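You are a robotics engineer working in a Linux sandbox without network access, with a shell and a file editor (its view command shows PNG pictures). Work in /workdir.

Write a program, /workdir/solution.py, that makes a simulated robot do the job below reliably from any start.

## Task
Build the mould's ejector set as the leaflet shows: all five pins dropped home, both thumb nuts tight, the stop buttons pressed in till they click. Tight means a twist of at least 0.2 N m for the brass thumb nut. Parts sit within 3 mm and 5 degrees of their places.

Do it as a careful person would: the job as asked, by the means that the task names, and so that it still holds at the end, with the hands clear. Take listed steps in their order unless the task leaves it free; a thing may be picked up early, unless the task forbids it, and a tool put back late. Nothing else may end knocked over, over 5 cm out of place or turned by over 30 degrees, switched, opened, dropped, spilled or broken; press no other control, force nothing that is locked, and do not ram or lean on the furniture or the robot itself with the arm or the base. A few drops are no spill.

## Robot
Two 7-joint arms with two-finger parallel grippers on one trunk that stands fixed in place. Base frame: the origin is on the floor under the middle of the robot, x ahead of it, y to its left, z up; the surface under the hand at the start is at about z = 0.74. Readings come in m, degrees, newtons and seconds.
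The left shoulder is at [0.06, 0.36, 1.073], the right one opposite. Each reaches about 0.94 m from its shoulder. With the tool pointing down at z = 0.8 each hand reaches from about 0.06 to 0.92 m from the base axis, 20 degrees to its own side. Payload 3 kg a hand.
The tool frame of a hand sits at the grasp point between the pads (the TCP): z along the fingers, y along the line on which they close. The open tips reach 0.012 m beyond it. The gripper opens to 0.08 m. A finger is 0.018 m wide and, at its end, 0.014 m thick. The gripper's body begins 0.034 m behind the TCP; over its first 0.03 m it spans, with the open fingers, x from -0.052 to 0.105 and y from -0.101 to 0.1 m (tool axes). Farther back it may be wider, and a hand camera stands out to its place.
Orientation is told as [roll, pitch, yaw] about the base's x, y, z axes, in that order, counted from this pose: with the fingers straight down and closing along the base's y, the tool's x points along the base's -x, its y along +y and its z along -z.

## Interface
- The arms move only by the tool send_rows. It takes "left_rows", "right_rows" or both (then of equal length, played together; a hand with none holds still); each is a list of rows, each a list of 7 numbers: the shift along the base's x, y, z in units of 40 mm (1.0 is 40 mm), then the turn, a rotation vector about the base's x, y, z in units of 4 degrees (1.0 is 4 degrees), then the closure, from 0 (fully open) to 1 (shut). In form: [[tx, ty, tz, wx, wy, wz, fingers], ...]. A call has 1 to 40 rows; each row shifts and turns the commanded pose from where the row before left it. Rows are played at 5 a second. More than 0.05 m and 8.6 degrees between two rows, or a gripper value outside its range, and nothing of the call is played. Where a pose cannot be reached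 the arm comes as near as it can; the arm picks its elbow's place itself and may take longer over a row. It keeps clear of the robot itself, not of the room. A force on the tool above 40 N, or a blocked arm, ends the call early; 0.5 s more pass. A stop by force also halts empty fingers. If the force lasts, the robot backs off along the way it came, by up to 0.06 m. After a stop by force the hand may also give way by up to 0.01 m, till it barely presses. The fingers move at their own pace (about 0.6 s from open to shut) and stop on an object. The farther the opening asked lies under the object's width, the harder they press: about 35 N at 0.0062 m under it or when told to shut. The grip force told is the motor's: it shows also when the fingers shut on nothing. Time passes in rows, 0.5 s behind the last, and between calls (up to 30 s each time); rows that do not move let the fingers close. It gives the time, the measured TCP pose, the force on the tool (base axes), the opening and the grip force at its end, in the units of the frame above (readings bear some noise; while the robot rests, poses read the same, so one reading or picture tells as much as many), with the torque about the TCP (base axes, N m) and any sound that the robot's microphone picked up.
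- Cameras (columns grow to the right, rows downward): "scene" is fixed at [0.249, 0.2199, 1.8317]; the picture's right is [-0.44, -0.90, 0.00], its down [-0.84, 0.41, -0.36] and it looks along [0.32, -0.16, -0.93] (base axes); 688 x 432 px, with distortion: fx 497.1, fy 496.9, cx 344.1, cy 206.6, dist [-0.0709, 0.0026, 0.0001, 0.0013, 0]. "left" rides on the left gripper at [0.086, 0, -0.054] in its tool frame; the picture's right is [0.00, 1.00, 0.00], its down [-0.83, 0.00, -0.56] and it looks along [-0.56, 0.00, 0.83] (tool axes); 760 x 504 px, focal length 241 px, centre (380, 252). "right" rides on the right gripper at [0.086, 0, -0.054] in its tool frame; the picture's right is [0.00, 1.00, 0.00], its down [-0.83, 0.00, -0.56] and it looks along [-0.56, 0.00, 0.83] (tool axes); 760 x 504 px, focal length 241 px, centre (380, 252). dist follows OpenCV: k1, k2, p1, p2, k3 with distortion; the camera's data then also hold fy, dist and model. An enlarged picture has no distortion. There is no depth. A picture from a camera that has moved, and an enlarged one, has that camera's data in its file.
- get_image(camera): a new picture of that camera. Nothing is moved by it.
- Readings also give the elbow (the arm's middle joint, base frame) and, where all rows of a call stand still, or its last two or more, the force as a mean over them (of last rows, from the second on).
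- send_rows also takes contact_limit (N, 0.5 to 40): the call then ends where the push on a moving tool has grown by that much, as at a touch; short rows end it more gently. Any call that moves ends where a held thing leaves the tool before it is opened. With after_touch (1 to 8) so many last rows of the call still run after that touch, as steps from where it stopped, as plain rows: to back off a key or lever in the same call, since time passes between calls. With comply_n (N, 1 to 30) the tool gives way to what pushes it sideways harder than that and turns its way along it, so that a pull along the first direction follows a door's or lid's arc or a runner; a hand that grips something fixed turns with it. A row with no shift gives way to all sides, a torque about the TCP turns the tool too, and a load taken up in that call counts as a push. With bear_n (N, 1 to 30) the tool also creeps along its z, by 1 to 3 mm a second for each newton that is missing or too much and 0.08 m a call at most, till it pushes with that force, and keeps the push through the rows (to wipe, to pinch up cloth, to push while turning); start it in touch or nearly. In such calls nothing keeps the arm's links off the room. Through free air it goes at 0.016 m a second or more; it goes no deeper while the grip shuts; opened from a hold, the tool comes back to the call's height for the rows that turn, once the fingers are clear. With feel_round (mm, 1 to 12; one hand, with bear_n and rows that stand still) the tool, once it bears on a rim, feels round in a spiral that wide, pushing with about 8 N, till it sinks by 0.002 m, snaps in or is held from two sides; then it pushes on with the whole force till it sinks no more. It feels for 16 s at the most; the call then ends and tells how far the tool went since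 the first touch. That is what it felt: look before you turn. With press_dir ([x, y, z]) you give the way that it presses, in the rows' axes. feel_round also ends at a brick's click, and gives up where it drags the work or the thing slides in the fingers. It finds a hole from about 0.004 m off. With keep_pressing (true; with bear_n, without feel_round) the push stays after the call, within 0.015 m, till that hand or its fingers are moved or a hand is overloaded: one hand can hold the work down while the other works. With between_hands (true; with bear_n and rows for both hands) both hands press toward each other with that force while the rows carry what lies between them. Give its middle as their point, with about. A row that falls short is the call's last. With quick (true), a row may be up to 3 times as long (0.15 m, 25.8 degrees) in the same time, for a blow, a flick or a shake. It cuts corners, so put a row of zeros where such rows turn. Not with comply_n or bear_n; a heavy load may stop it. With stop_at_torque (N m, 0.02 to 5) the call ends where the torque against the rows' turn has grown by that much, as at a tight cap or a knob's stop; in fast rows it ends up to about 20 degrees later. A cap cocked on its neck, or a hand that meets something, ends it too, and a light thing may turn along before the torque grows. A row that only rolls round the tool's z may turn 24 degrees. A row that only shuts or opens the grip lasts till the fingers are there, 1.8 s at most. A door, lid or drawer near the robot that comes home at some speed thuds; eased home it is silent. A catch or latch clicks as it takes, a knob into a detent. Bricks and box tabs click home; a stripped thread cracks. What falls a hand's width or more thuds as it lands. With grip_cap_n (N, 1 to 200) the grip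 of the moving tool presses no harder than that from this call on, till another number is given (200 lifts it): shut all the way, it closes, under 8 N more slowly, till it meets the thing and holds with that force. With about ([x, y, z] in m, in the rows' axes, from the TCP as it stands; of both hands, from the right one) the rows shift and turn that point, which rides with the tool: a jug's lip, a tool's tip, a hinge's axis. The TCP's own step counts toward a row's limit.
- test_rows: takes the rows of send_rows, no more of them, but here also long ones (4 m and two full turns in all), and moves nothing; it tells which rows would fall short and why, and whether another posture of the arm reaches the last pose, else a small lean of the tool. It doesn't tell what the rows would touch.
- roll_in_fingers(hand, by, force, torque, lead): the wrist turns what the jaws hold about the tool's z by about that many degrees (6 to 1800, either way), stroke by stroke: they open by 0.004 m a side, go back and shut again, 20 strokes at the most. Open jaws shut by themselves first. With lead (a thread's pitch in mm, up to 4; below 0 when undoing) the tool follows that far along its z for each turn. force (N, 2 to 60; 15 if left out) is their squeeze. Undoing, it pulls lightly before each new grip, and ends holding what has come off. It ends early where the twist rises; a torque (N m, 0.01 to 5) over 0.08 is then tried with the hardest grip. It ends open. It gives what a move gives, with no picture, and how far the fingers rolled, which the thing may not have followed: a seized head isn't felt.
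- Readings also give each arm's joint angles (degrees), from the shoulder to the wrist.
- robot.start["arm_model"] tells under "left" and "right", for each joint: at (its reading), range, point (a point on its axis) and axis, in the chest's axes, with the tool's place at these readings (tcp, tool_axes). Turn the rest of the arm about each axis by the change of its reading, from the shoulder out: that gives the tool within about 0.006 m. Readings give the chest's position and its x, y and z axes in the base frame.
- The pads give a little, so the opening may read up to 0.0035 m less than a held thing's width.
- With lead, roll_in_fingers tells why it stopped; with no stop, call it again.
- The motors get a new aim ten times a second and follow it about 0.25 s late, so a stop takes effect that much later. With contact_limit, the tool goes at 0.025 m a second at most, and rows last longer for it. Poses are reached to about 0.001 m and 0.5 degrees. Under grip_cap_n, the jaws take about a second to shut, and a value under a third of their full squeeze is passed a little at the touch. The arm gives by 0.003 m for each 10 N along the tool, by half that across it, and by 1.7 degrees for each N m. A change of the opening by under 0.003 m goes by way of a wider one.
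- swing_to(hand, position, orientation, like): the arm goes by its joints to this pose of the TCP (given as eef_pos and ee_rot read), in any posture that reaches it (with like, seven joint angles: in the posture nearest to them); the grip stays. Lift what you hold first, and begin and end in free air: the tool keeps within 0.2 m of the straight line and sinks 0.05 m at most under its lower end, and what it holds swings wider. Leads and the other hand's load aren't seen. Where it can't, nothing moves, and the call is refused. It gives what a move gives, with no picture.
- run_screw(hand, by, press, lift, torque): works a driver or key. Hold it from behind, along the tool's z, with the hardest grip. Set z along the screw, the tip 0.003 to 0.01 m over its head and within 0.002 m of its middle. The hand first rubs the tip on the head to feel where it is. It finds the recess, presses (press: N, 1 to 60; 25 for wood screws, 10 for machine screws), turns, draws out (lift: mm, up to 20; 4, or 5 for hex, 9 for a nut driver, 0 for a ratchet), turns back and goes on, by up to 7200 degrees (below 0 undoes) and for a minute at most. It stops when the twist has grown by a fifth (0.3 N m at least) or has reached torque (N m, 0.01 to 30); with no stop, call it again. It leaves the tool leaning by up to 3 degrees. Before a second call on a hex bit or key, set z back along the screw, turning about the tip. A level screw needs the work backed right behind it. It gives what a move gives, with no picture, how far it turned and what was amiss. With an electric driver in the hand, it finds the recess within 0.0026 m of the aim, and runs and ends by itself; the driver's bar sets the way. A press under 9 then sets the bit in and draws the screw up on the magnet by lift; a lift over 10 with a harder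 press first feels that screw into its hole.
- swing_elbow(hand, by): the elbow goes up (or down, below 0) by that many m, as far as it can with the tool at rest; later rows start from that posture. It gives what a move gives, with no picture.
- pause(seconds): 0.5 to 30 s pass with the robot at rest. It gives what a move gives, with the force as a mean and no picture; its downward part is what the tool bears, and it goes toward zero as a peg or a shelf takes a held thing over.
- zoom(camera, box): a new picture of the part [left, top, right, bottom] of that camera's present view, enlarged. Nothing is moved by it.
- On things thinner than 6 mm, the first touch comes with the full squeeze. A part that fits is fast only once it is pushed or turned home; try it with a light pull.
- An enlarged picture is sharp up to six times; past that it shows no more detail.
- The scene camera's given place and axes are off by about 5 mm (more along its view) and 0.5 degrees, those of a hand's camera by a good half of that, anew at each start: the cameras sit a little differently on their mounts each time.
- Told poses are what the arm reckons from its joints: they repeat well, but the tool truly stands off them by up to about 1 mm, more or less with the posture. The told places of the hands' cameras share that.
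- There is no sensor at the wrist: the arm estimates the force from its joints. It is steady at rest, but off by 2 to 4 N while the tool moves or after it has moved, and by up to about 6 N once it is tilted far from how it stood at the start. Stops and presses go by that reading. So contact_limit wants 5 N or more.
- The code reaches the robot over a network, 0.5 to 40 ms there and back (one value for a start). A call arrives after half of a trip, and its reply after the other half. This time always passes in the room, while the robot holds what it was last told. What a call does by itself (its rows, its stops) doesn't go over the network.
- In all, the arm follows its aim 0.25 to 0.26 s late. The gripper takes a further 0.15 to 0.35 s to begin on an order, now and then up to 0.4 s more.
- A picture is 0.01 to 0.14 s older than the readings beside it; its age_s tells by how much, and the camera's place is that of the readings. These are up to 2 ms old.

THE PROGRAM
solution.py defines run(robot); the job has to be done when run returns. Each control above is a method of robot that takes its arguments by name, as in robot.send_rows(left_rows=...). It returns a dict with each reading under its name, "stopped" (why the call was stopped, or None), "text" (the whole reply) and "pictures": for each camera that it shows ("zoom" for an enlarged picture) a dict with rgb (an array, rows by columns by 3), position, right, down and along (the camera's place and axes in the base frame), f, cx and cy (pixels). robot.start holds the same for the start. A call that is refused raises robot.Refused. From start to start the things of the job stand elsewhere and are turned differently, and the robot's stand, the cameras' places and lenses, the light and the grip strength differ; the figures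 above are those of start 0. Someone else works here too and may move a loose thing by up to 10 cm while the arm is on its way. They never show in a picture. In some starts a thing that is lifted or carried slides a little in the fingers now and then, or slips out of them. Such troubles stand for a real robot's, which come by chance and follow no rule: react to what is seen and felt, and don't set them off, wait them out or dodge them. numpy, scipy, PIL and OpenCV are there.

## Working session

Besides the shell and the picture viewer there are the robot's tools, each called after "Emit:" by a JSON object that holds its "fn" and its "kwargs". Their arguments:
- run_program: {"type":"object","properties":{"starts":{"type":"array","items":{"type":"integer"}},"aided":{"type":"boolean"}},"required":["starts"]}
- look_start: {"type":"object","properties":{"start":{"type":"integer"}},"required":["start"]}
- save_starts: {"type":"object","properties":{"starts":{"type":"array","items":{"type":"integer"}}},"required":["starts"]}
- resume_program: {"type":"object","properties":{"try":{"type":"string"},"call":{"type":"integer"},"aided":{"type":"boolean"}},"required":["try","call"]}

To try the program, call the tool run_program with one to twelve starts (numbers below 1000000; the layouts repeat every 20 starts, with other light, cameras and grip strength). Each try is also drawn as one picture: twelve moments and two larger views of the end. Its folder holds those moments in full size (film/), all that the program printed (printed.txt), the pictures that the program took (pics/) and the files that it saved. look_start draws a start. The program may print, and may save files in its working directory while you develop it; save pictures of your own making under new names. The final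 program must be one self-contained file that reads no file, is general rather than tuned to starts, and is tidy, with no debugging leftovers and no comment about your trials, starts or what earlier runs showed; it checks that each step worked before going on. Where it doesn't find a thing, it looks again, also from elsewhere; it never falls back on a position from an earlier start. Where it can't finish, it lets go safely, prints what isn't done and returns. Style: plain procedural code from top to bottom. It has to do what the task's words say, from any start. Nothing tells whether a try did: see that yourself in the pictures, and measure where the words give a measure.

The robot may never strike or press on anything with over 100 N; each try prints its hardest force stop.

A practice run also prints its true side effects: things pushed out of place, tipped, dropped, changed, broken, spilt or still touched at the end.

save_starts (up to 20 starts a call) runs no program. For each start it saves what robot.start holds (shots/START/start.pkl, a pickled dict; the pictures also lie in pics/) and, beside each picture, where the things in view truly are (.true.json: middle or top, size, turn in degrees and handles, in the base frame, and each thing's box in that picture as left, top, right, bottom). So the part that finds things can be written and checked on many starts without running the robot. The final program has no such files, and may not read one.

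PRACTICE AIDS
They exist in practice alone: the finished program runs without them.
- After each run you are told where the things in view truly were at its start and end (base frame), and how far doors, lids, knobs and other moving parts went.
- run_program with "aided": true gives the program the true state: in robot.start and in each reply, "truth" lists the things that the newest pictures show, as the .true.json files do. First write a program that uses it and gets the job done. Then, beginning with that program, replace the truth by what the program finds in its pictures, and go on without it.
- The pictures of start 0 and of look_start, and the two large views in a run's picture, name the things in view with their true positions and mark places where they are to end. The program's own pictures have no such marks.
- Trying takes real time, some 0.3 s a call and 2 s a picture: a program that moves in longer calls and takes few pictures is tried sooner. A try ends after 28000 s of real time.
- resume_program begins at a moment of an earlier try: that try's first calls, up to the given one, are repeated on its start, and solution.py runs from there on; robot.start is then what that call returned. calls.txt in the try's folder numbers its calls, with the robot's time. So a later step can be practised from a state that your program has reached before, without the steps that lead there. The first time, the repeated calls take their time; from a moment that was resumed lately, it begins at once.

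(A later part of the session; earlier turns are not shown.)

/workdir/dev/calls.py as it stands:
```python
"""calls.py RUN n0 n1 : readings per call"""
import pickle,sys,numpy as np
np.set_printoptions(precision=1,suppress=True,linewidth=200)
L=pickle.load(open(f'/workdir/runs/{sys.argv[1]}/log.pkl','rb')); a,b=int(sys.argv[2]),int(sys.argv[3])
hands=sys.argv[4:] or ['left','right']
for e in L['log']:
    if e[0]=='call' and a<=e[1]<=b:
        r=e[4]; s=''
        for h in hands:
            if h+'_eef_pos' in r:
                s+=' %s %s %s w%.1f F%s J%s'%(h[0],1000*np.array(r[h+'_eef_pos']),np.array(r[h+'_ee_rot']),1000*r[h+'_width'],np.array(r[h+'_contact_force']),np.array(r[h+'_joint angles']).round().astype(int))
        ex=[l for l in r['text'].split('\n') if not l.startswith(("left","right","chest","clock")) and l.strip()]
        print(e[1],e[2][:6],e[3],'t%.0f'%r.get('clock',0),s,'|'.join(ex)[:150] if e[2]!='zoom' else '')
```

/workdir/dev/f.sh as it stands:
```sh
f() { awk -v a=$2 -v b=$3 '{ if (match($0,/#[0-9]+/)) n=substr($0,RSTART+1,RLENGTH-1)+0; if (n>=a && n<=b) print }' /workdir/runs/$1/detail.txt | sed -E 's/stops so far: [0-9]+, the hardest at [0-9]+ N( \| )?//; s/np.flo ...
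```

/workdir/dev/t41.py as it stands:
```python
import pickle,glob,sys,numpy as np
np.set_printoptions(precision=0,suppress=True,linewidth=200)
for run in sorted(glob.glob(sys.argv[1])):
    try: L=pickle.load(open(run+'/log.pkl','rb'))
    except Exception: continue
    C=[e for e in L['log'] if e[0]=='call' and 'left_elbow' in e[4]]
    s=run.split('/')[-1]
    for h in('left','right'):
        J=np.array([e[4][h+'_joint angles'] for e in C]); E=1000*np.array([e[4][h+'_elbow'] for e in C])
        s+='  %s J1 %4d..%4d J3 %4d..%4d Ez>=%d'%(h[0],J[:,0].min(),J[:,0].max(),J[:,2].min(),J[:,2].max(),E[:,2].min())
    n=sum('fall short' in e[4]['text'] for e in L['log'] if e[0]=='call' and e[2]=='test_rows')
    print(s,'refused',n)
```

Emit:
{"fn": "run_program", "kwargs": {"starts": [87,88,89,90,91,92,93,94,95,96,97,98]}}

```text
start 87: the program ran to its end; ended at 705 s after 488 calls; force stops 0; side effects: none; picture: runs/044_start87/film.png
truly, at the start (base frame, m): mould core plate middle [0.492, -0.087, 0.803], turned -81.0 degrees; ejector pin middle [0.537, -0.24, 0.79], turned -85.0 degrees; ejector pin middle [0.541, -0.29, 0.79], turned -85.0 degrees; ejector pin middle [0.546, -0.339, 0.79], turned -85.0 degrees; ejector pin middle [0.55, -0.389, 0.79], turned -85.0 degrees; bronze sprue pin middle [0.488, -0.259, 0.79], turned -85.0 degrees; die spring middle [0.65, -0.347, 0.755], turned -154.0 degrees; spacer rail middle [0.465, 0.126, 0.771], turned 147.0 degrees; die spring middle [0.541, -0.509, 0.755], turned -121.0 degrees; spacer rail middle [0.357, 0.269, 0.771], turned -156.0 degrees; red retainer plate middle [0.338, -0.144, 0.757], turned 76.0 degrees; green back plate middle [0.307, 0.088, 0.746], turned -122.0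 degrees; brass thumb nut middle [0.307, -0.316, 0.747], turned 148.0 degrees; black stop button middle [0.494, -0.324, 0.78], turned -85.0 degrees; brass thumb nut middle [0.651, -0.302, 0.747], turned 101.0 degrees; black stop button middle [0.499, -0.379, 0.78], turned -85.0 degrees
truly, at the end (base frame, m): mould core plate middle [0.492, -0.087, 0.803], turned -81.0 degrees; ejector pin middle [0.469, -0.049, 0.811], turned -172.0 degrees; ejector pin middle [0.48, -0.128, 0.811], turned -21.0 degrees; die spring middle [0.481, -0.018, 0.828], turned -155.0 degrees; spacer rail middle [0.546, -0.079, 0.844], turned 99.0 degrees; die spring middle [0.502, -0.155, 0.828], turned -120.0 degrees; spacer rail middle [0.437, -0.094, 0.844], turned 99.0 degrees; red retainer plate middle [0.492, -0.086, 0.86], turned 98.0 degrees; green back plate middle [0.491, -0.086, 0.861], turned -82.0 degrees; brass thumb nut middle [0.488, -0.06, 0.874], turned 97.0 degrees; black stop button middle [0.486, -0.161, 0.867], turned -51.0 degrees; brass thumb nut middle [0.496, -0.113, 0.874], turned 75.0 degrees; black stop button middle [0.497, -0.011, 0.867], turned -81.0 degrees; pin block middle [0.519, -0.317, 0.76], turned -85.0 degrees
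#217 Trying again: the green is not where it was
#453 CHECK FAILED rail
#488 calls 488 cpu 32 built 15

start 88: the program ran to its end; ended at 694 s after 491 calls; force stops 0; side effects: none; picture: runs/044_start88/film.png
truly, at the start (base frame, m): mould core plate middle [0.63, 0.035, 0.803], turned -100.0 degrees; ejector pin middle [0.615, -0.163, 0.79], turned -83.0 degrees; ejector pin middle [0.621, -0.212, 0.79], turned -83.0 degrees; ejector pin middle [0.627, -0.262, 0.79], turned -83.0 degrees; ejector pin middle [0.634, -0.311, 0.79], turned -83.0 degrees; bronze sprue pin middle [0.567, -0.184, 0.79], turned -83.0 degrees; die spring middle [0.465, -0.328, 0.755], turned 69.0 degrees; spacer rail middle [0.649, 0.299, 0.771], turned -62.0 degrees; die spring middle [0.471, -0.124, 0.755], turned 157.0 degrees; spacer rail middle [0.515, 0.469, 0.771], turned 179.0 degrees; red retainer plate middle [0.449, 0.198, 0.757], turned 52.0 degrees; green back plate middle [0.489, 0.358, 0.746], turned 162.0 degrees; brass thumb nut middle [0.39, 0.006, 0.747], turned -116.0 degrees; black stop button middle [0.575, -0.248, 0.78], turned -83.0 degrees; brass thumb nut middle [0.696, -0.212, 0.747], turned -160.0 degrees; black stop button middle [0.582, -0.303, 0.78], turned -83.0 degrees
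truly, at the end (base frame, m): mould core plate middle [0.63, 0.035, 0.803], turned -100.0 degrees; ejector pin middle [0.639, -0.007, 0.811], turned 29.0 degrees; ejector pin middle [0.621, 0.078, 0.811], turned -82.0 degrees; ejector pin middle [0.606, -0.001, 0.811], turned -78.0 degrees; bronze sprue pin middle [0.63, 0.036, 0.811], turned -137.0 degrees; die spring middle [0.618, -0.034, 0.828], turned 69.0 degrees; spacer rail middle [0.684, 0.026, 0.844], turned -100.0 degrees; die spring middle [0.643, 0.104, 0.828], turned 156.0 degrees; spacer rail middle [0.576, 0.045, 0.844], turned 80.0 degrees; red retainer plate middle [0.63, 0.035, 0.86], turned 79.0 degrees; green back plate middle [0.63, 0.035, 0.861], turned 79.0 degrees; brass thumb nut middle [0.635, 0.062, 0.874], turned -140.0 degrees; black stop button middle [0.6, -0.033, 0.867], turned -80.0 degrees; brass thumb nut middle [0.625, 0.009, 0.874], turned -158.0 degrees; black stop button middle [0.66, 0.104, 0.867], turned -20.0 degrees
#81 Trying again: the red slipped out of the fingers
#491 calls 491 cpu 30 built 15

start 89: the program ran to its end; ended at 657 s after 450 calls; force stops 0; side effects: none; picture: runs/044_start89/film.png
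truly, at the start (base frame, m): mould core plate middle [0.299, -0.041, 0.803], turned -95.0 degrees; ejector pin middle [0.563, -0.198, 0.79], turned -101.0 degrees; ejector pin middle [0.554, -0.247, 0.79], turned -101.0 degrees; ejector pin middle [0.544, -0.297, 0.79], turned -101.0 degrees; ejector pin middle [0.534, -0.346, 0.79], turned -101.0 degrees; bronze sprue pin middle [0.511, -0.203, 0.79], turned -101.0 degrees; die spring middle [0.547, -0.445, 0.755], turned -134.0 degrees; spacer rail middle [0.531, 0.338, 0.771], turned 51.0 degrees; die spring middle [0.458, -0.055, 0.755], turned 125.0 degrees; spacer rail middle [0.491, 0.503, 0.771], turned 167.0 degrees; red retainer plate middle [0.488, 0.156, 0.757], turned -140.0 degrees; green back plate middle [0.338, 0.272, 0.746], turned 73.0 degrees; brass thumb nut middle [0.544, 0.025, 0.747], turned 4.0 degrees; black stop button middle [0.499, -0.267, 0.78], turned -101.0 degrees; brass thumb nut middle [0.385, -0.211, 0.747], turned 15.0 degrees; black stop button middle [0.488, -0.321, 0.78], turned -101.0 degrees
truly, at the end (base frame, m): mould core plate middle [0.299, -0.041, 0.803], turned -95.0 degrees; ejector pin middle [0.313, -0.082, 0.811], turned 10.0 degrees; ejector pin middle [0.279, -0.08, 0.811], turned -9.0 degrees; ejector pin middle [0.286, 0.0, 0.811], turned -110.0 degrees; bronze sprue pin middle [0.299, -0.041, 0.811], turned -165.0 degrees; spacer rail middle [0.244, -0.037, 0.844], turned 86.0 degrees; die spring middle [0.305, 0.029, 0.828], turned 154.0 degrees; spacer rail middle [0.353, -0.045, 0.844], turned 85.0 degrees; red retainer plate middle [0.299, -0.041, 0.86], turned -95.0 degrees; green back plate middle [0.299, -0.041, 0.861], turned 85.0 degrees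; brass thumb nut middle [0.297, -0.068, 0.874], turned -22.0 degrees; black stop button middle [0.277, -0.113, 0.867], turned -54.0 degrees; brass thumb nut middle [0.301, -0.014, 0.874], turned 45.0 degrees; black stop button middle [0.322, 0.03, 0.867], turned -105.0 degrees; pin block middle [0.525, -0.267, 0.76], turned -101.0 degrees
#52 Trying again: the spring is not where it was
#450 calls 450 cpu 32 built 15

start 90: the program ran to its end; ended at 660 s after 450 calls; force stops 0; side effects: none; picture: runs/044_start90/film.png
truly, at the start (base frame, m): mould core plate middle [0.571, 0.097, 0.803], turned 2.0 degrees; ejector pin middle [0.587, -0.176, 0.79], turned -90.0 degrees; ejector pin middle [0.587, -0.226, 0.79], turned -90.0 degrees; ejector pin middle [0.587, -0.276, 0.79], turned -90.0 degrees; ejector pin middle [0.587, -0.326, 0.79], turned -90.0 degrees; bronze sprue pin middle [0.537, -0.191, 0.79], turned -90.0 degrees; die spring middle [0.451, -0.272, 0.755], turned 32.0 degrees; spacer rail middle [0.462, 0.307, 0.771], turned -110.0 degrees; die spring middle [0.66, -0.131, 0.755], turned -136.0 degrees; spacer rail middle [0.448, 0.473, 0.771], turned 11.0 degrees; red retainer plate middle [0.661, 0.232, 0.757], turned 15.0 degrees; green back plate middle [0.669, 0.396, 0.746], turned 138.0 degrees; brass thumb nut middle [0.395, -0.118, 0.747], turned 73.0 degrees; black stop button middle [0.537, -0.256, 0.78], turned -90.0 degrees; brass thumb nut middle [0.376, -0.456, 0.747], turned -112.0 degrees; black stop button middle [0.537, -0.311, 0.78], turned -90.0 degrees
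truly, at the end (base frame, m): mould core plate middle [0.571, 0.097, 0.803], turned 2.0 degrees; ejector pin middle [0.531, 0.113, 0.811], turned -12.0 degrees; ejector pin middle [0.611, 0.115, 0.811], turned -149.0 degrees; bronze sprue pin middle [0.571, 0.097, 0.811], turned -133.0 degrees; die spring middle [0.641, 0.1, 0.828], turned 34.0 degrees; spacer rail middle [0.569, 0.152, 0.844], turned -179.0 degrees; die spring middle [0.501, 0.096, 0.828], turned -133.0 degrees; spacer rail middle [0.573, 0.042, 0.844], turned 2.0 degrees; red retainer plate middle [0.571, 0.097, 0.86], turned 2.0 degrees; green back plate middle [0.571, 0.097, 0.861], turned -178.0 degrees; brass thumb nut middle [0.544, 0.096, 0.874], turned 46.0 degrees; black stop button middle [0.645, 0.082, 0.867], turned -88.0 degrees; brass thumb nut middle [0.598, 0.098, 0.874], turned -123.0 degrees; black stop button middle [0.498, 0.111, 0.867], turned 72.0 degrees; pin block middle [0.563, -0.251, 0.76], turned -90.0 degrees
#450 calls 450 cpu 29 built 15

start 91: the program ran to its end; ended at 687 s after 451 calls; force stops 0; side effects: none; picture: runs/044_start91/film.png
truly, at the start (base frame, m): mould core plate middle [0.612, -0.031, 0.803], turned -171.0 degrees; ejector pin middle [0.572, -0.235, 0.79], turned -90.0 degrees; ejector pin middle [0.572, -0.285, 0.79], turned -90.0 degrees; ejector pin middle [0.573, -0.335, 0.79], turned -90.0 degrees; ejector pin middle [0.573, -0.385, 0.79], turned -90.0 degrees; bronze sprue pin middle [0.522, -0.25, 0.79], turned -90.0 degrees; die spring middle [0.41, 0.044, 0.755], turned 102.0 degrees; spacer rail middle [0.472, 0.448, 0.771], turned 61.0 degrees; die spring middle [0.792, -0.3, 0.755], turned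 -91.0 degrees; spacer rail middle [0.702, 0.189, 0.771], turned 97.0 degrees; red retainer plate middle [0.455, 0.207, 0.757], turned 6.0 degrees; green back plate middle [0.525, 0.312, 0.746], turned -11.0 degrees; brass thumb nut middle [0.47, 0.117, 0.747], turned 64.0 degrees; black stop button middle [0.523, -0.315, 0.78], turned -90.0 degrees; brass thumb nut middle [0.441, -0.128, 0.747], turned 57.0 degrees; black stop button middle [0.523, -0.37, 0.78], turned -90.0 degrees
truly, at the end (base frame, m): mould core plate middle [0.613, -0.031, 0.803], turned -171.0 degrees; ejector pin middle [0.655, -0.041, 0.811], turned -18.0 degrees; ejector pin middle [0.576, -0.054, 0.811], turned -22.0 degrees; die spring middle [0.682, -0.019, 0.828], turned 100.0 degrees; spacer rail middle [0.603, 0.023, 0.844], turned 9.0 degrees; die spring middle [0.544, -0.041, 0.828], turned -92.0 degrees; spacer rail middle [0.621, -0.085, 0.844], turned -171.0 degrees; red retainer plate middle [0.613, -0.031, 0.86], turned 9.0 degrees; green back plate middle [0.613, -0.031, 0.861], turned 9.0 degrees; brass thumb nut middle [0.64, -0.027, 0.874], turned 29.0 degrees; black stop button middle [0.538, -0.026, 0.867], turned 79.0 degrees; brass thumb nut middle [0.586, -0.035, 0.874], turned 21.0 degrees; black stop button middle [0.688, -0.035, 0.867], turned -90.0 degrees; pin block middle [0.549, -0.31, 0.76], turned -90.0 degrees
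#451 calls 451 cpu 34 built 15

start 92: the program ran to its end; ended at 683 s after 473 calls; force stops 1, the hardest at 40 N; side effects: none; picture: runs/044_start92/film.png
truly, at the start (base frame, m): mould core plate middle [0.498, -0.055, 0.803], turned -177.0 degrees; ejector pin middle [0.608, -0.234, 0.79], turned -122.0 degrees; ejector pin middle [0.582, -0.276, 0.79], turned -122.0 degrees; ejector pin middle [0.555, -0.319, 0.79], turned -122.0 degrees; ejector pin middle [0.529, -0.361, 0.79], turned -122.0 degrees; bronze sprue pin middle [0.558, -0.22, 0.79], turned -122.0 degrees; die spring middle [0.753, -0.105, 0.755], turned 122.0 degrees; spacer rail middle [0.712, 0.325, 0.771], turned 96.0 degrees; die spring middle [0.765, 0.059, 0.755], turned -144.0 degrees; spacer rail middle [0.502, 0.203, 0.771], turned 59.0 degrees; red retainer plate middle [0.689, 0.191, 0.757], turned 2.0 degrees; green back plate middle [0.502, 0.423, 0.746], turned 162.0 degrees; brass thumb nut middle [0.637, -0.443, 0.747], turned -63.0 degrees; black stop button middle [0.523, -0.276, 0.78], turned -122.0 degrees; brass thumb nut middle [0.693, -0.037, 0.747], turned -121.0 degrees; black stop button middle [0.495, -0.322, 0.78], turned -122.0 degrees
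truly, at the end (base frame, m): mould core plate middle [0.498, -0.055, 0.803], turned -177.0 degrees; ejector pin middle [0.537, -0.036, 0.811], turned -71.0 degrees; ejector pin middle [0.539, -0.07, 0.811], turned -67.0 degrees; bronze sprue pin middle [0.498, -0.056, 0.811], turned 169.0 degrees; die spring middle [0.568, -0.051, 0.828], turned 125.0 degrees; spacer rail middle [0.495, 0.0, 0.844], turned -176.0 degrees; die spring middle [0.429, -0.059, 0.828], turned -142.0 degrees; spacer rail middle [0.501, -0.11, 0.844], turned 4.0 degrees; red retainer plate middle [0.498, -0.056, 0.86], turned 3.0 degrees; green back plate middle [0.498, -0.055, 0.861], turned -177.0 degrees; brass thumb nut middle [0.525, -0.054, 0.874], turned -86.0 degrees; black stop button middle [0.424, -0.043, 0.867], turned -113.0 degrees; brass thumb nut middle [0.471, -0.057, 0.874], turned -127.0 degrees; black stop button middle [0.572, -0.068, 0.867], turned 16.0 degrees; pin block middle [0.548, -0.285, 0.76], turned -122.0 degrees
#369 Trying again: the button slipped out of the fingers
#473 calls 473 cpu 35 built 15

start 93: the program ran to its end; ended at 657 s after 444 calls; force stops 0; side effects: none; picture: runs/044_start93/film.png
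truly, at the start (base frame, m): mould core plate middle [0.549, -0.022, 0.803], turned -95.0 degrees; ejector pin middle [0.469, -0.19, 0.79], turned -60.0 degrees; ejector pin middle [0.493, -0.234, 0.79], turned -60.0 degrees; ejector pin middle [0.518, -0.277, 0.79], turned -60.0 degrees; ejector pin middle [0.543, -0.321, 0.79], turned -60.0 degrees; bronze sprue pin middle [0.433, -0.228, 0.79], turned -60.0 degrees; die spring middle [0.426, 0.015, 0.755], turned 129.0 degrees; spacer rail middle [0.326, 0.35, 0.771], turned -42.0 degrees; die spring middle [0.286, -0.229, 0.755], turned 101.0 degrees; spacer rail middle [0.631, 0.313, 0.771], turned 125.0 degrees; red retainer plate middle [0.464, 0.134, 0.757], turned 0.0 degrees; green back plate middle [0.378, 0.229, 0.746], turned -7.0 degrees; brass thumb nut middle [0.626, -0.317, 0.747], turned -51.0 degrees; black stop button middle [0.465, -0.285, 0.78], turned -60.0 degrees; brass thumb nut middle [0.286, -0.037, 0.747], turned 108.0 degrees; black stop button middle [0.492, -0.332, 0.78], turned -60.0 degrees
truly, at the end (base frame, m): mould core plate middle [0.549, -0.022, 0.803], turned -95.0 degrees; ejector pin middle [0.57, 0.017, 0.811], turned -64.0 degrees; ejector pin middle [0.529, -0.061, 0.811], turned -2.0 degrees; ejector pin middle [0.536, 0.019, 0.811], turned 55.0 degrees; die spring middle [0.543, -0.091, 0.828], turned 117.0 degrees; spacer rail middle [0.494, -0.017, 0.844], turned -95.0 degrees; spacer rail middle [0.604, -0.026, 0.844], turned 85.0 degrees; red retainer plate middle [0.549, -0.022, 0.86], turned 85.0 degrees; green back plate middle [0.549, -0.022, 0.861], turned -95.0 degrees; brass thumb nut middle [0.552, 0.005, 0.874], turned -47.0 degrees; black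 stop button middle [0.572, 0.05, 0.867], turned -65.0 degrees; brass thumb nut middle [0.547, -0.049, 0.874], turned 74.0 degrees; black stop button middle [0.526, -0.093, 0.867], turned 5.0 degrees; pin block middle [0.485, -0.267, 0.76], turned -60.0 degrees
#444 calls 444 cpu 32 built 15

start 94: the program ran to its end; ended at 683 s after 455 calls; force stops 0; side effects: none; picture: runs/044_start94/film.png
truly, at the start (base frame, m): mould core plate middle [0.524, -0.011, 0.803], turned 174.0 degrees; ejector pin middle [0.535, -0.183, 0.79], turned -80.0 degrees; ejector pin middle [0.544, -0.232, 0.79], turned -80.0 degrees; ejector pin middle [0.553, -0.281, 0.79], turned -80.0 degrees; ejector pin middle [0.562, -0.33, 0.79], turned -80.0 degrees; bronze sprue pin middle [0.488, -0.206, 0.79], turned -80.0 degrees; die spring middle [0.406, 0.139, 0.755], turned -172.0 degrees; spacer rail middle [0.309, 0.511, 0.771], turned -130.0 degrees; die spring middle [0.319, -0.148, 0.755], turned -37.0 degrees; spacer rail middle [0.632, 0.492, 0.771], turned -144.0 degrees; red retainer plate middle [0.561, 0.268, 0.757], turned -61.0 degrees; green back plate middle [0.413, 0.295, 0.746], turned -119.0 degrees; brass thumb nut middle [0.319, -0.332, 0.747], turned 174.0 degrees; black stop button middle [0.5, -0.27, 0.78], turned -80.0 degrees; brass thumb nut middle [0.389, 0.097, 0.747], turned 78.0 degrees; black stop button middle [0.51, -0.324, 0.78], turned -80.0 degrees
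truly, at the end (base frame, m): mould core plate middle [0.524, -0.011, 0.803], turned 174.0 degrees; ejector pin middle [0.487, 0.009, 0.811], turned -19.0 degrees; bronze sprue pin middle [0.525, -0.012, 0.811], turned -125.0 degrees; die spring middle [0.594, -0.019, 0.828], turned -168.0 degrees; spacer rail middle [0.53, 0.043, 0.844], turned 174.0 degrees; die spring middle [0.454, -0.004, 0.828], turned -28.0 degrees; spacer rail middle [0.519, -0.066, 0.844], turned 174.0 degrees; red retainer plate middle [0.524, -0.012, 0.86], turned -6.0 degrees; green back plate middle [0.525, -0.012, 0.861], turned 174.0 degrees; brass thumb nut middle [0.551, -0.015, 0.874], turned 152.0 degrees; black stop button middle [0.454, 0.012, 0.867], turned 24.0 degrees; brass thumb nut middle [0.498, -0.009, 0.874], turned 59.0 degrees; black stop button middle [0.596, -0.036, 0.867], turned -76.0 degrees; pin block middle [0.525, -0.261, 0.76], turned -80.0 degrees
#455 calls 455 cpu 28 built 15

start 95: the program ran to its end; ended at 676 s after 470 calls; force stops 0; side effects: none; picture: runs/044_start95/film.png
truly, at the start (base frame, m): mould core plate middle [0.436, 0.093, 0.803], turned 175.0 degrees; ejector pin middle [0.554, -0.081, 0.79], turned -80.0 degrees; ejector pin middle [0.562, -0.13, 0.79], turned -80.0 degrees; ejector pin middle [0.571, -0.179, 0.79], turned -80.0 degrees; ejector pin middle [0.58, -0.229, 0.79], turned -80.0 degrees; bronze sprue pin middle [0.507, -0.104, 0.79], turned -80.0 degrees; die spring middle [0.376, -0.15, 0.755], turned 171.0 degrees; spacer rail middle [0.431, 0.487, 0.771], turned 138.0 degrees; die spring middle [0.487, -0.311, 0.755], turned -179.0 degrees; spacer rail middle [0.64, 0.398,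 0.771], turned -38.0 degrees; red retainer plate middle [0.433, 0.249, 0.757], turned 11.0 degrees; green back plate middle [0.399, 0.345, 0.746], turned 5.0 degrees; brass thumb nut middle [0.385, -0.015, 0.747], turned 63.0 degrees; black stop button middle [0.518, -0.168, 0.78], turned -80.0 degrees; brass thumb nut middle [0.555, -0.31, 0.747], turned 63.0 degrees; black stop button middle [0.528, -0.223, 0.78], turned -80.0 degrees
truly, at the end (base frame, m): mould core plate middle [0.436, 0.093, 0.803], turned 175.0 degrees; ejector pin middle [0.394, 0.08, 0.811], turned -95.0 degrees; ejector pin middle [0.397, 0.114, 0.811], turned -26.0 degrees; ejector pin middle [0.473, 0.073, 0.811], turned -76.0 degrees; ejector pin middle [0.477, 0.107, 0.811], turned -23.0 degrees; bronze sprue pin middle [0.435, 0.093, 0.811], turned -137.0 degrees; die spring middle [0.366, 0.1, 0.828], turned 176.0 degrees; spacer rail middle [0.441, 0.148, 0.844], turned 175.0 degrees; spacer rail middle [0.43, 0.039, 0.844], turned -5.0 degrees; red retainer plate middle [0.435, 0.093, 0.86], turned -5.0 degrees; green back plate middle [0.435, 0.094, 0.861], turned -5.0 degrees; brass thumb nut middle [0.462, 0.091, 0.874], turned 24.0 degrees; black stop button middle [0.506, 0.07, 0.867], turned -85.0 degrees; brass thumb nut middle [0.409, 0.096, 0.874], turned 48.0 degrees; black stop button middle [0.364, 0.117, 0.867], turned 65.0 degrees
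#51 Trying again: the spring is not where it was
#470 calls 470 cpu 33 built 15

start 96: the program ran to its end; ended at 663 s after 452 calls; force stops 0; side effects: none; picture: runs/044_start96/film.png
truly, at the start (base frame, m): mould core plate middle [0.527, 0.086, 0.803], turned -98.0 degrees; ejector pin middle [0.654, -0.084, 0.79], turned -87.0 degrees; ejector pin middle [0.657, -0.134, 0.79], turned -87.0 degrees; ejector pin middle [0.659, -0.184, 0.79], turned -87.0 degrees; ejector pin middle [0.662, -0.234, 0.79], turned -87.0 degrees; bronze sprue pin middle [0.605, -0.101, 0.79], turned -87.0 degrees; die spring middle [0.495, -0.078, 0.755], turned 112.0 degrees; spacer rail middle [0.45, 0.552, 0.771], turned 118.0 degrees; die spring middle [0.62, -0.342, 0.755], turned -50.0 degrees; spacer rail middle [0.848, 0.366, 0.771], turned -7.0 degrees; red retainer plate middle [0.509, 0.265, 0.757], turned 4.0 degrees; green back plate middle [0.593, 0.386, 0.746], turned -13.0 degrees; brass thumb nut middle [0.763, -0.01, 0.747], turned -46.0 degrees; black stop button middle [0.608, -0.166, 0.78], turned -87.0 degrees; brass thumb nut middle [0.458, -0.164, 0.747], turned 38.0 degrees; black stop button middle [0.611, -0.221, 0.78], turned -87.0 degrees
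truly, at the end (base frame, m): mould core plate middle [0.527, 0.086, 0.803], turned -98.0 degrees; ejector pin middle [0.538, 0.045, 0.811], turned -19.0 degrees; ejector pin middle [0.549, 0.125, 0.811], turned -81.0 degrees; ejector pin middle [0.505, 0.049, 0.811], turned -19.0 degrees; ejector pin middle [0.515, 0.129, 0.811], turned 34.0 degrees; bronze sprue pin middle [0.527, 0.087, 0.811], turned -141.0 degrees; die spring middle [0.537, 0.156, 0.828], turned 119.0 degrees; spacer rail middle [0.581, 0.079, 0.844], turned 82.0 degrees; die spring middle [0.518, 0.018, 0.828], turned -56.0 degrees; spacer rail middle [0.472, 0.093, 0.844], turned -98.0 degrees; red retainer plate middle [0.527, 0.087, 0.86], turned 82.0 degrees; green back plate middle [0.527, 0.087, 0.861], turned -98.0 degrees; brass thumb nut middle [0.53, 0.114, 0.874], turned -20.0 degrees; black stop button middle [0.553, 0.157, 0.867], turned -88.0 degrees; brass thumb nut middle [0.523, 0.06, 0.874], turned 8.0 degrees; black stop button middle [0.501, 0.017, 0.867], turned -37.0 degrees
#452 calls 452 cpu 29 built 15

start 97: the program ran to its end; ended at 637 s after 440 calls; force stops 0; side effects: none; picture: runs/044_start97/film.png
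truly, at the start (base frame, m): mould core plate middle [0.532, -0.053, 0.803], turned 180.0 degrees; ejector pin middle [0.619, -0.232, 0.79], turned -104.0 degrees; ejector pin middle [0.607, -0.28, 0.79], turned -104.0 degrees; ejector pin middle [0.595, -0.329, 0.79], turned -104.0 degrees; ejector pin middle [0.583, -0.377, 0.79], turned -104.0 degrees; bronze sprue pin middle [0.567, -0.234, 0.79], turned -104.0 degrees; die spring middle [0.577, -0.527, 0.755], turned 28.0 degrees; spacer rail middle [0.44, 0.362, 0.771], turned -113.0 degrees; die spring middle [0.779, -0.41, 0.755], turned 65.0 degrees; spacer rail middle [0.609, 0.163, 0.771], turned -170.0 degrees; red retainer plate middle [0.392, 0.19, 0.757], turned -52.0 degrees; green back plate middle [0.327, -0.015, 0.746], turned -93.0 degrees; brass thumb nut middle [0.469, -0.47, 0.747], turned -31.0 degrees; black stop button middle [0.551, -0.297, 0.78], turned -104.0 degrees; brass thumb nut middle [0.526, -0.51, 0.747], turned 66.0 degrees; black stop button middle [0.538, -0.351, 0.78], turned -104.0 degrees
truly, at the end (base frame, m): mould core plate middle [0.532, -0.053, 0.803], turned 180.0 degrees; ejector pin middle [0.573, -0.036, 0.811], turned -75.0 degrees; bronze sprue pin middle [0.532, -0.053, 0.811], turned -156.0 degrees; spacer rail middle [0.532, -0.109, 0.844], turned 180.0 degrees; die spring middle [0.463, -0.052, 0.828], turned 57.0 degrees; spacer rail middle [0.533, 0.002, 0.844], turned 180.0 degrees; red retainer plate middle [0.532, -0.053, 0.86], turned 180.0 degrees; green back plate middle [0.532, -0.053, 0.861], turned 180.0 degrees; brass thumb nut middle [0.559, -0.053, 0.874], turned -57.0 degrees; black stop button middle [0.46, -0.036, 0.867], turned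 -100.0 degrees; brass thumb nut middle [0.505, -0.053, 0.874], turned 76.0 degrees; black stop button middle [0.605, -0.07, 0.867], turned 60.0 degrees; pin block middle [0.578, -0.299, 0.76], turned -104.0 degrees
#440 calls 440 cpu 29 built 15

start 98: the program ran to its end; ended at 704 s after 495 calls; force stops 0; side effects: none; picture: runs/044_start98/film.png
truly, at the start (base frame, m): mould core plate middle [0.439, -0.081, 0.803], turned -10.0 degrees; ejector pin middle [0.514, -0.214, 0.79], turned -93.0 degrees; ejector pin middle [0.511, -0.264, 0.79], turned -93.0 degrees; ejector pin middle [0.509, -0.314, 0.79], turned -93.0 degrees; ejector pin middle [0.506, -0.364, 0.79], turned -93.0 degrees; bronze sprue pin middle [0.463, -0.227, 0.79], turned -93.0 degrees; die spring middle [0.65, -0.112, 0.755], turned -29.0 degrees; spacer rail middle [0.411, 0.05, 0.771], turned -1.0 degrees; die spring middle [0.353, -0.205, 0.755], turned 109.0 degrees; spacer rail middle [0.598, 0.068, 0.771], turned 159.0 degrees; red retainer plate middle [0.519, 0.199, 0.757], turned -5.0 degrees; green back plate middle [0.502, 0.399, 0.746], turned 33.0 degrees; brass thumb nut middle [0.744, -0.343, 0.747], turned -49.0 degrees; black stop button middle [0.46, -0.291, 0.78], turned -93.0 degrees; brass thumb nut middle [0.345, -0.3, 0.747], turned -22.0 degrees; black stop button middle [0.457, -0.346, 0.78], turned -93.0 degrees
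truly, at the end (base frame, m): mould core plate middle [0.439, -0.081, 0.803], turned -10.0 degrees; ejector pin middle [0.482, -0.072, 0.811], turned 170.0 degrees; ejector pin middle [0.403, -0.058, 0.811], turned -22.0 degrees; die spring middle [0.37, -0.069, 0.828], turned -38.0 degrees; spacer rail middle [0.43, -0.136, 0.844], turned -10.0 degrees; spacer rail middle [0.448, -0.027, 0.844], turned 171.0 degrees; red retainer plate middle [0.44, -0.082, 0.86], turned -10.0 degrees; green back plate middle [0.44, -0.082, 0.861], turned -9.0 degrees; brass thumb nut middle [0.413, -0.077, 0.874], turned -72.0 degrees; black stop button middle [0.37, -0.053, 0.867], turned 10.0 degrees; brass thumb nut middle [0.466, -0.086, 0.874], turned -49.0 degrees; black stop button middle [0.509, -0.11, 0.867], turned -89.0 degrees; pin block middle [0.486, -0.288, 0.76], turned -93.0 degrees
#495 calls 495 cpu 30 built 15
```

```bash
cd /workdir && . dev/f.sh; f 044_start87 430 470 | cut -c1-200; python3 dev/calls.py 044_start87 445 466 | cut -c1-220; echo; f 044_start92 355 400 | cut -c1-260; python3 dev/calls.py 044_start92 362 376 | cut -c1-320; python3 dev/t41.py 'runs/044_*'
```

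```text
    fit #430 rail [-0.3  -0.79  0.  ] [ 0.    0.   -0.17] share 1.00 [465.7 125.  740. ] 0.2s
   got plan #430 rail left rest upright [466. 125. 771.] cost 36 
    fit #433 rail [ 0.65 -0.32  0.  ] [ 0.    0.   -0.05] share 0.83 [466.3 124.7 740. ] 0.2s
   got #438 left [466.6 125.5 826.2 -33.1   0.1   0. ] w 17.9
    fit #441 core [ 0.06 -0.73  1.08] [0.   0.   0.09] share 0.81 [491.8 -87.8 741.1] 0.2s
    fit #443 rail held [ 0.3   0.12 -1.02] [ 0.1  -0.05 -0.04] share 0.99 [546.1 -78.8 841.2] 0.2s
   short 0.4 True [0.6, 1.8, -2.1]
    fit #453 rail [ 0.65 -3.15  0.  ] [0.   0.   0.06] share 0.81 [546.8 -81.8 813. ] 0.1s
   twist check rail [ 0.65 -3.15  0.  ] 0.81 True
CHECK FAILED rail
    fit #461 rail [ 0.45 -1.15  0.  ] [0.   0.   0.08] share 0.77 [546.6 -79.8 813. ] 0.1s
   twist check rail [ 0.45 -1.15  0.  ] 0.77 True
== rail (0, -55, 813.0)  #461 t=662
    fit #465 rail [0.06 0.26 0.  ] [ 0.    0.   -0.29] share 0.98 [357.1 269.6 740. ] 0.2s
   got plan #465 rail left rest upright [357. 270. 771.] cost 38 
    fit #468 rail [0.24 0.12 0.  ] [ 0.    0.   -0.02] share 1.00 [357.3 269.7 740. ] 0.1s
445 send_r {} t643  l [545.9 -79.3 896. ] [  0.4   0.2 -81.2] w17.9 F[ 1.2  1.  -4.3] J[-102  -38  139  102   30   52  -57] r [ 430.4 -520.2 1080. ] [-0.1  0.   0.1] w25.6 F[-0.1 -1.3 -0.1] J[ 10 -30 -30 143 -16  64 -10]
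446 send_r {} t644  l [545.7 -80.4 896.6] [  0.4   0.2 -81.2] w17.9 F[ 1.   1.4 -4. ] J[-102  -38  139  102   30   52  -57] r [ 430.4 -520.2 1080. ] [-0.1  0.   0.1] w25.6 F[ 0.1 -1.3 -0.3] J[ 10 -30 -30 143 -16  64 -10]
447 send_r {} t645  l [545.7 -80.4 896.6] [  0.4   0.2 -81.2] w17.9 F[ 1.1  1.2 -4. ] J[-102  -38  139  102   30   52  -57] r [ 430.4 -520.2 1080. ] [-0.1  0.   0.1] w25.6 F[ 0.1 -1.2 -0.4] J[ 10 -30 -30 143 -16  64 -10]
448 send_r {} t646  l [546.1 -79.1 896.1] [  0.4   0.2 -81.2] w17.9 F[ 0.9  0.8 -4.2] J[-102  -38  139  102   30   52  -57] r [ 430.4 -520.2 1080. ] [-0.1  0.   0.1] w25.6 F[ 0.1 -0.8 -0.5] J[ 10 -30 -30 143 -16  64 -10]
449 send_r {} t647  l [545.9 -80.4 895.7] [  0.4   0.2 -81.2] w17.9 F[ 1.1  0.7 -4.1] J[-102  -38  139  102   30   52  -57] r [ 430.4 -520.2 1080. ] [-0.1  0.   0.1] w25.6 F[ 0.4 -0.7 -0.4] J[ 10 -30 -30 143 -16  64 -10]
450 send_r {'contact_limit': 8} t649  l [546.1 -79.9 874.7] [  0.3   0.1 -81.2] w17.9 F[ 0.6  1.8 -2.1] J[-103  -40  140  102   32   50  -58] r [ 430.4 -520.2 1080. ] [-0.1  0.   0.1] w25.6 F[ 0.3 -0.4  0.2] J[ 10 -30 -3
451 send_r {} t650  l [546.1 -79.9 874.7] [  0.4   0.1 -81.2] w25.0 F[1.2 1.2 0.4] J[-103  -40  140  102   32   50  -58] r [ 430.3 -520.2 1080.1] [-0.1  0.   0.1] w25.6 F[ 0.2 -0.6  0.2] J[ 10 -30 -30 143 -16  64 -10] 
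452 send_r {} t652  l [546.1 -79.8 914.3] [  0.4   0.1 -81.2] w25.0 F[ 1.2 -0.4  0.4] J[-101  -37  137  101   30   54  -57] r [ 430.3 -520.1 1080.1] [-0.1  0.   0.1] w25.6 F[ 0.4 -1.4  1. ] J[ 10 -30 -30 143 -16  64 -10]
453 zoom {'camera': 'left', 'box': [157, 82, 611, 384]} t0  
454 test_r {} t0  every row is in reach
455 send_r {} t653  l [546.3 -80.2 960.7] [  0.4   0.1 -81.2] w25.0 F[ 2.1 -0.1 -0.8] J[-99 -33 134 100  27  58 -56] r [ 430.3 -520.1 1080.1] [-0.1  0.   0.1] w25.6 F[ 0.2 -1.   1.5] J[ 10 -30 -30 143 -16  64 -10] 
456 send_r {} t654  l [546.4 -80.2 960.6] [  0.4   0.1 -81.2] w0.0 F[ 2.2  0.3 -0.9] J[-99 -34 134 100  27  58 -56] r [ 430.3 -520.2 1080.1] [-0.1  0.   0.1] w25.6 F[ 0.2 -1.1  1.4] J[ 10 -30 -30 143 -16  64 -10] 
457 send_r {} t655  l [545.8 -79.  959.7] [ -0.1   0.3 -80.2] w0.0 F[ 1.5  0.3 -0.3] J[-99 -34 134 100  27  59 -55] r [ 430.3 -520.2 1080.1] [-0.1  0.   0.1] w25.6 F[ 0.  -0.6  1.1] J[ 10 -30 -30 143 -16  64 -10] 
458 send_r {'contact_limit': 10} t659  l [546.1 -78.6 888.4] [  0.   -0.2 -79.7] w0.0 F[1.4 1.3 0.7] J[-102  -39  138  102   32   52  -57] r [ 430.3 -520.2 1080.1] [-0.1  0.   0.1] w25.6 F[-0.2 -0.3  0.4] J[ 10 -30 -30 1
459 send_r {} t661  l [546.9 -78.5 939.8] [  0.   -0.2 -79.7] w0.0 F[-0.4  1.9  0.7] J[-99 -35 135 101  30  56 -56] r [ 430.3 -520.2 1080. ] [-0.1  0.   0.1] w25.6 F[-0.5 -0.3 -0.4] J[ 10 -30 -30 143 -16  64 -10] 
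460 send_r {} t662  l [546.9 -78.5 939.8] [  0.   -0.2 -79.7] w40.0 F[-0.6  1.7  0.8] J[-99 -35 135 101  30  56 -56] r [ 430.3 -520.2 1080.1] [-0.1  0.   0.1] w25.6 F[-0.2 -0.4  0.5] J[ 10 -30 -30 143 -16  64 -10] 
461 zoom {'camera': 'left', 'box': [182, 82, 592, 354]} t0  
462 send_r {} t667  l [ 429.1  518.5 1080.3] [0.  0.  0.1] w40.0 F[ 1.3  0.8 -0.4] J[-140   47  126  141  -38   75    8] r [ 430.4 -520.1 1080. ] [-0.1  0.   0.1] w25.6 F[-0.4 -0.4  1.4] J[ 10 -30 -30 143 -16  64 -10] 
463 swing_ {'hand': 'left', 'position': [0.43, 0.52, 1.08], 'orientation': [0, 0, 0], 'like': [36.4, 6.9, 6.2, 115.9, -0.8, 57.2, 43.0]} t673  l [ 430.1  520.  1080.3] [0.1 0.  0.1] w40.0 F[1.6 0.8 0.9] J[ 25 -36 -43 142
464 send_r {} t676  l [356.6 268.2 955.1] [ 0.1  0.  24. ] w40.0 F[ 1.   0.7 -0.6] J[ 32 -34 -18 169 -14  45  52] r [ 430.3 -520.4 1080. ] [-0.1  0.   0.1] w25.6 F[ 0.2 -0.7  0.7] J[ 10 -30 -30 143 -16  64 -10] 
465 zoom {'camera': 'left', 'box': [113, 0, 656, 360]} t0  
466 test_r {} t0  every row is in reach

    fit #360 nut [ 0.83 -0.53  0.  ] [0. 0. 0.] share 0.86 [471.7 -57.7 867. ] 0.1s
   twist check nut [ 0.83 -0.53  0.  ] 0.86 True
== button (73, -16.5, 858.0)  #360 t=539
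    fit #362 button [-0.64  0.33  0.  ] [0. 0. 0.] share 0.82 [ 494.9 -323.2  771. ] 0.1s
   got plan #362 button right rest upright [ 495. -323.  780.] cost 56 
    fit #365 button [ 0.03 -0.27  0.  ] [0. 0. 0.] share 0.98 [ 494.9 -323.5  771. ] 0.1s
      #368 send_rows stopped in row 1 (right hand): passed its limit at 40 N (the readings are from after the stop)
      #369 send_rows stopped in row 4 (right hand): the held thing left the tool
Trying again: the button slipped out of the fingers
   search #369 button [ 495. -324.  802.]
    fit #371 button [0.22 1.2  0.  ] [ 0.  0. -0.] share 0.74 [ 524.8 -275.2  771. ] 0.1s
    fit #371 button [-1.93  0.1   0.  ] [ 0.  0. -0.] share 0.78 [ 493.7 -323.1  771. ] 0.1s
    fit #371 button [0. 0. 0.] [0. 0. 0.] share 0.00 [424.  -43.3 858. ] 0.1s
   found #374 [('upright', ([ 496., -323.,  780.])), ('upright', ([ 525., -276.,  780.]))]
    fit #376 button [-1.47 -0.03  0.  ] [0. 0. 0.] share 0.82 [ 494.  -323.7  771. ] 0.1s
   got plan #376 button right rest upright [ 494. -324.  780.] cost 55 
    fit #379 button [0.11 0.1  0.  ] [0. 0. 0.] share 0.94 [ 494.1 -323.6  771. ] 0.1s
   got #383 right [ 494.1 -324.   819.6  -21.8    0.     0.1] w 14.4
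      #393 send_rows heard: snap | stopped in row 7 (right hand): changed by as much as was asked
   short -0.7 True [-0.9, 3.3, -3.3]
    fit #396 button [0.64 0.02 0.  ] [0. 0. 0.] share 0.81 [572.3 -68.  858. ] 0.1s
   twist check button [0.64 0.02 0.  ] 0.81 True
== button (-73, 16.5, 858.0)  #396 t=582
    fit #398 button [-0.3   1.35 -0.  ] [0. 0. 0.] share 0.86 [ 524.2 -274.7  771. ] 0.1s
   got plan #398 button right rest upright [ 524. -275.  780.] cost 52 
362 zoom {'camera': 'right', 'box': [89, 0, 666, 383]} t0  
363 test_r {} t0  every row is in reach
364 send_r {} t546  l [ 430.3  520.  1080.3] [-0.1  0.  -0.2] w65.9 F[0.7 0.2 1.9] J[ 22 -34 -41 142 -24  67  -4] r [ 495.  -323.1  818.4] [  0.1  -0.3 -52.1] w31.4 F[-1.   0.9  0.5] J[ 20  13 -14 149   9  18  50] 
365 zoom {'camera': 'right', 'box': [304, 241, 444, 333]} t0  
366 send_r {} t547  l [ 430.5  519.7 1080.2] [-0.1  0.  -0.2] w65.9 F[0.4 0.  1.5] J[ 22 -34 -41 142 -24  67  -4] r [ 494.9 -323.   807.1] [  0.1  -0.3 -51.6] w31.4 F[-0.9  2.9  0.2] J[ 20  15 -13 149  11  17  49] 
367 send_r {'contact_limit': 8} t548  l [ 430.5  519.8 1080.2] [-0.1  0.  -0.2] w65.9 F[ 0.4 -0.1  1.2] J[ 22 -34 -41 142 -24  67  -4] r [ 495.3 -323.8  794.7] [ -0.1   0.4 -51.5] w31.4 F[-0.1  0.8  0. ] J[ 18  17 -11 148  13  16  47] 
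368 send_r {} t549  l [ 430.6  519.8 1080.1] [-0.1  0.  -0.2] w65.9 F[0.5 0.2 1.2] J[ 22 -34 -41 142 -24  67  -4] r [ 495.4 -323.8  795. ] [ -0.1   0.4 -51.5] w14.1 F[-1.4  2.   1. ] J[ 18  17 -11 148  13  16  47] stops so far: 1, the hardest at 40 N|stopped in row 1 (right hand): the force on the tool passed its limit
369 send_r {} t550  l [ 430.5  519.4 1080. ] [-0.1  0.  -0.3] w65.9 F[1.  1.2 0.4] J[ 22 -34 -41 142 -24  67  -4] r [ 494.6 -324.6  809.6] [ -0.1   0.4 -51.5] w0.0 F[-0.5  1.2 -0.9] J[ 19  14 -12 148  11  18  48] stops so far: 1, the hardest at 40 N|stopped in row 4 (right hand): the held thing left the tool; the comma
370 send_r {} t552  l [ 430.6  519.7 1080.1] [-0.1  0.  -0.2] w65.9 F[1.1 1.1 1.6] J[ 22 -34 -41 142 -24  67  -4] r [ 495.2 -324.4 1020.4] [  0.   -0.3 -20.5] w79.5 F[-0.1  2.   0. ] J[ 20 -16 -15 144  -5  52  29] stops so far: 1, the hardest at 40 N
371 zoom {'camera': 'right', 'box': [37, 0, 719, 452]} t0  
372 zoom {'camera': 'right', 'box': [363, 139, 490, 223]} t0  
373 zoom {'camera': 'right', 'box': [315, 130, 441, 214]} t0  
374 zoom {'camera': 'right', 'box': [495, 0, 621, 84]} t0  
375 send_r {} t559  l [ 430.6  519.8 1080.1] [-0.1  0.  -0.2] w65.9 F[0.7 0.1 2. ] J[ 22 -34 -41 142 -24  67  -4] r [ 495.7 -322.8  955. ] [ -0.3   0.2 -21.5] w32.2 F[-1.3  1.8 -0.4] J[ 20  -9 -15 147  -4  42  29] stops so far: 1, the hardest at 40 N
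376 zoom {'camera': 'right', 'box': [90, 0, 668, 383]} t0  
044_start87  l J1 -140..  69 J3  -43.. 140 Ez>=1182  r J1 -143..  65 J3  -30.. 127 Ez>=1269 refused 0
044_start88  l J1  -34..  45 J3  -26..  39 Ez>=1226  r J1  -12..  45 J3  -33..  42 Ez>=1207 refused 0
044_start89  l J1   -4..  61 J3  -40..  25 Ez>=1324  r J1  -13..  55 J3  -24..  34 Ez>=1204 refused 0
044_start90  l J1  -12..  47 J3  -36..  20 Ez>=1259  r J1  -13..  52 J3  -30..  51 Ez>=1211 refused 0
044_start91  l J1  -29..  61 J3  -39..  43 Ez>=1222  r J1 -139..  48 J3  -13.. 125 Ez>=1178 refused 0
044_start92  l J1   -6..  90 J3  -57..  25 Ez>=1166  r J1  -19..  46 J3  -24..  34 Ez>=1173 refused 0
044_start93  l J1  -15..  76 J3  -45..  26 Ez>=1275  r J1  -14..  50 J3  -28..  44 Ez>=1271 refused 0
044_start94  l J1 -143..  51 J3  -24.. 128 Ez>=1150  r J1  -12..  47 J3  -36..  23 Ez>=1315 refused 0
044_start95  l J1  -12..  40 J3  -26..  21 Ez>=1198  r J1  -13.. 164 J3 -137..  37 Ez>=1128 refused 0
044_start96  l J1  -20..  42 J3  -36..  18 Ez>=1190  r J1  -13..  47 J3  -26..  58 Ez>=1091 refused 0
044_start97  l J1  -10..  39 J3  -34..  20 Ez>=1267  r J1  -21..  41 J3  -23..  42 Ez>=1191 refused 0
044_start98  l J1 -101..  52 J3  -33.. 126 Ez>=1178  r J1  -18..  49 J3  -30..  28 Ez>=1213 refused 0
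```

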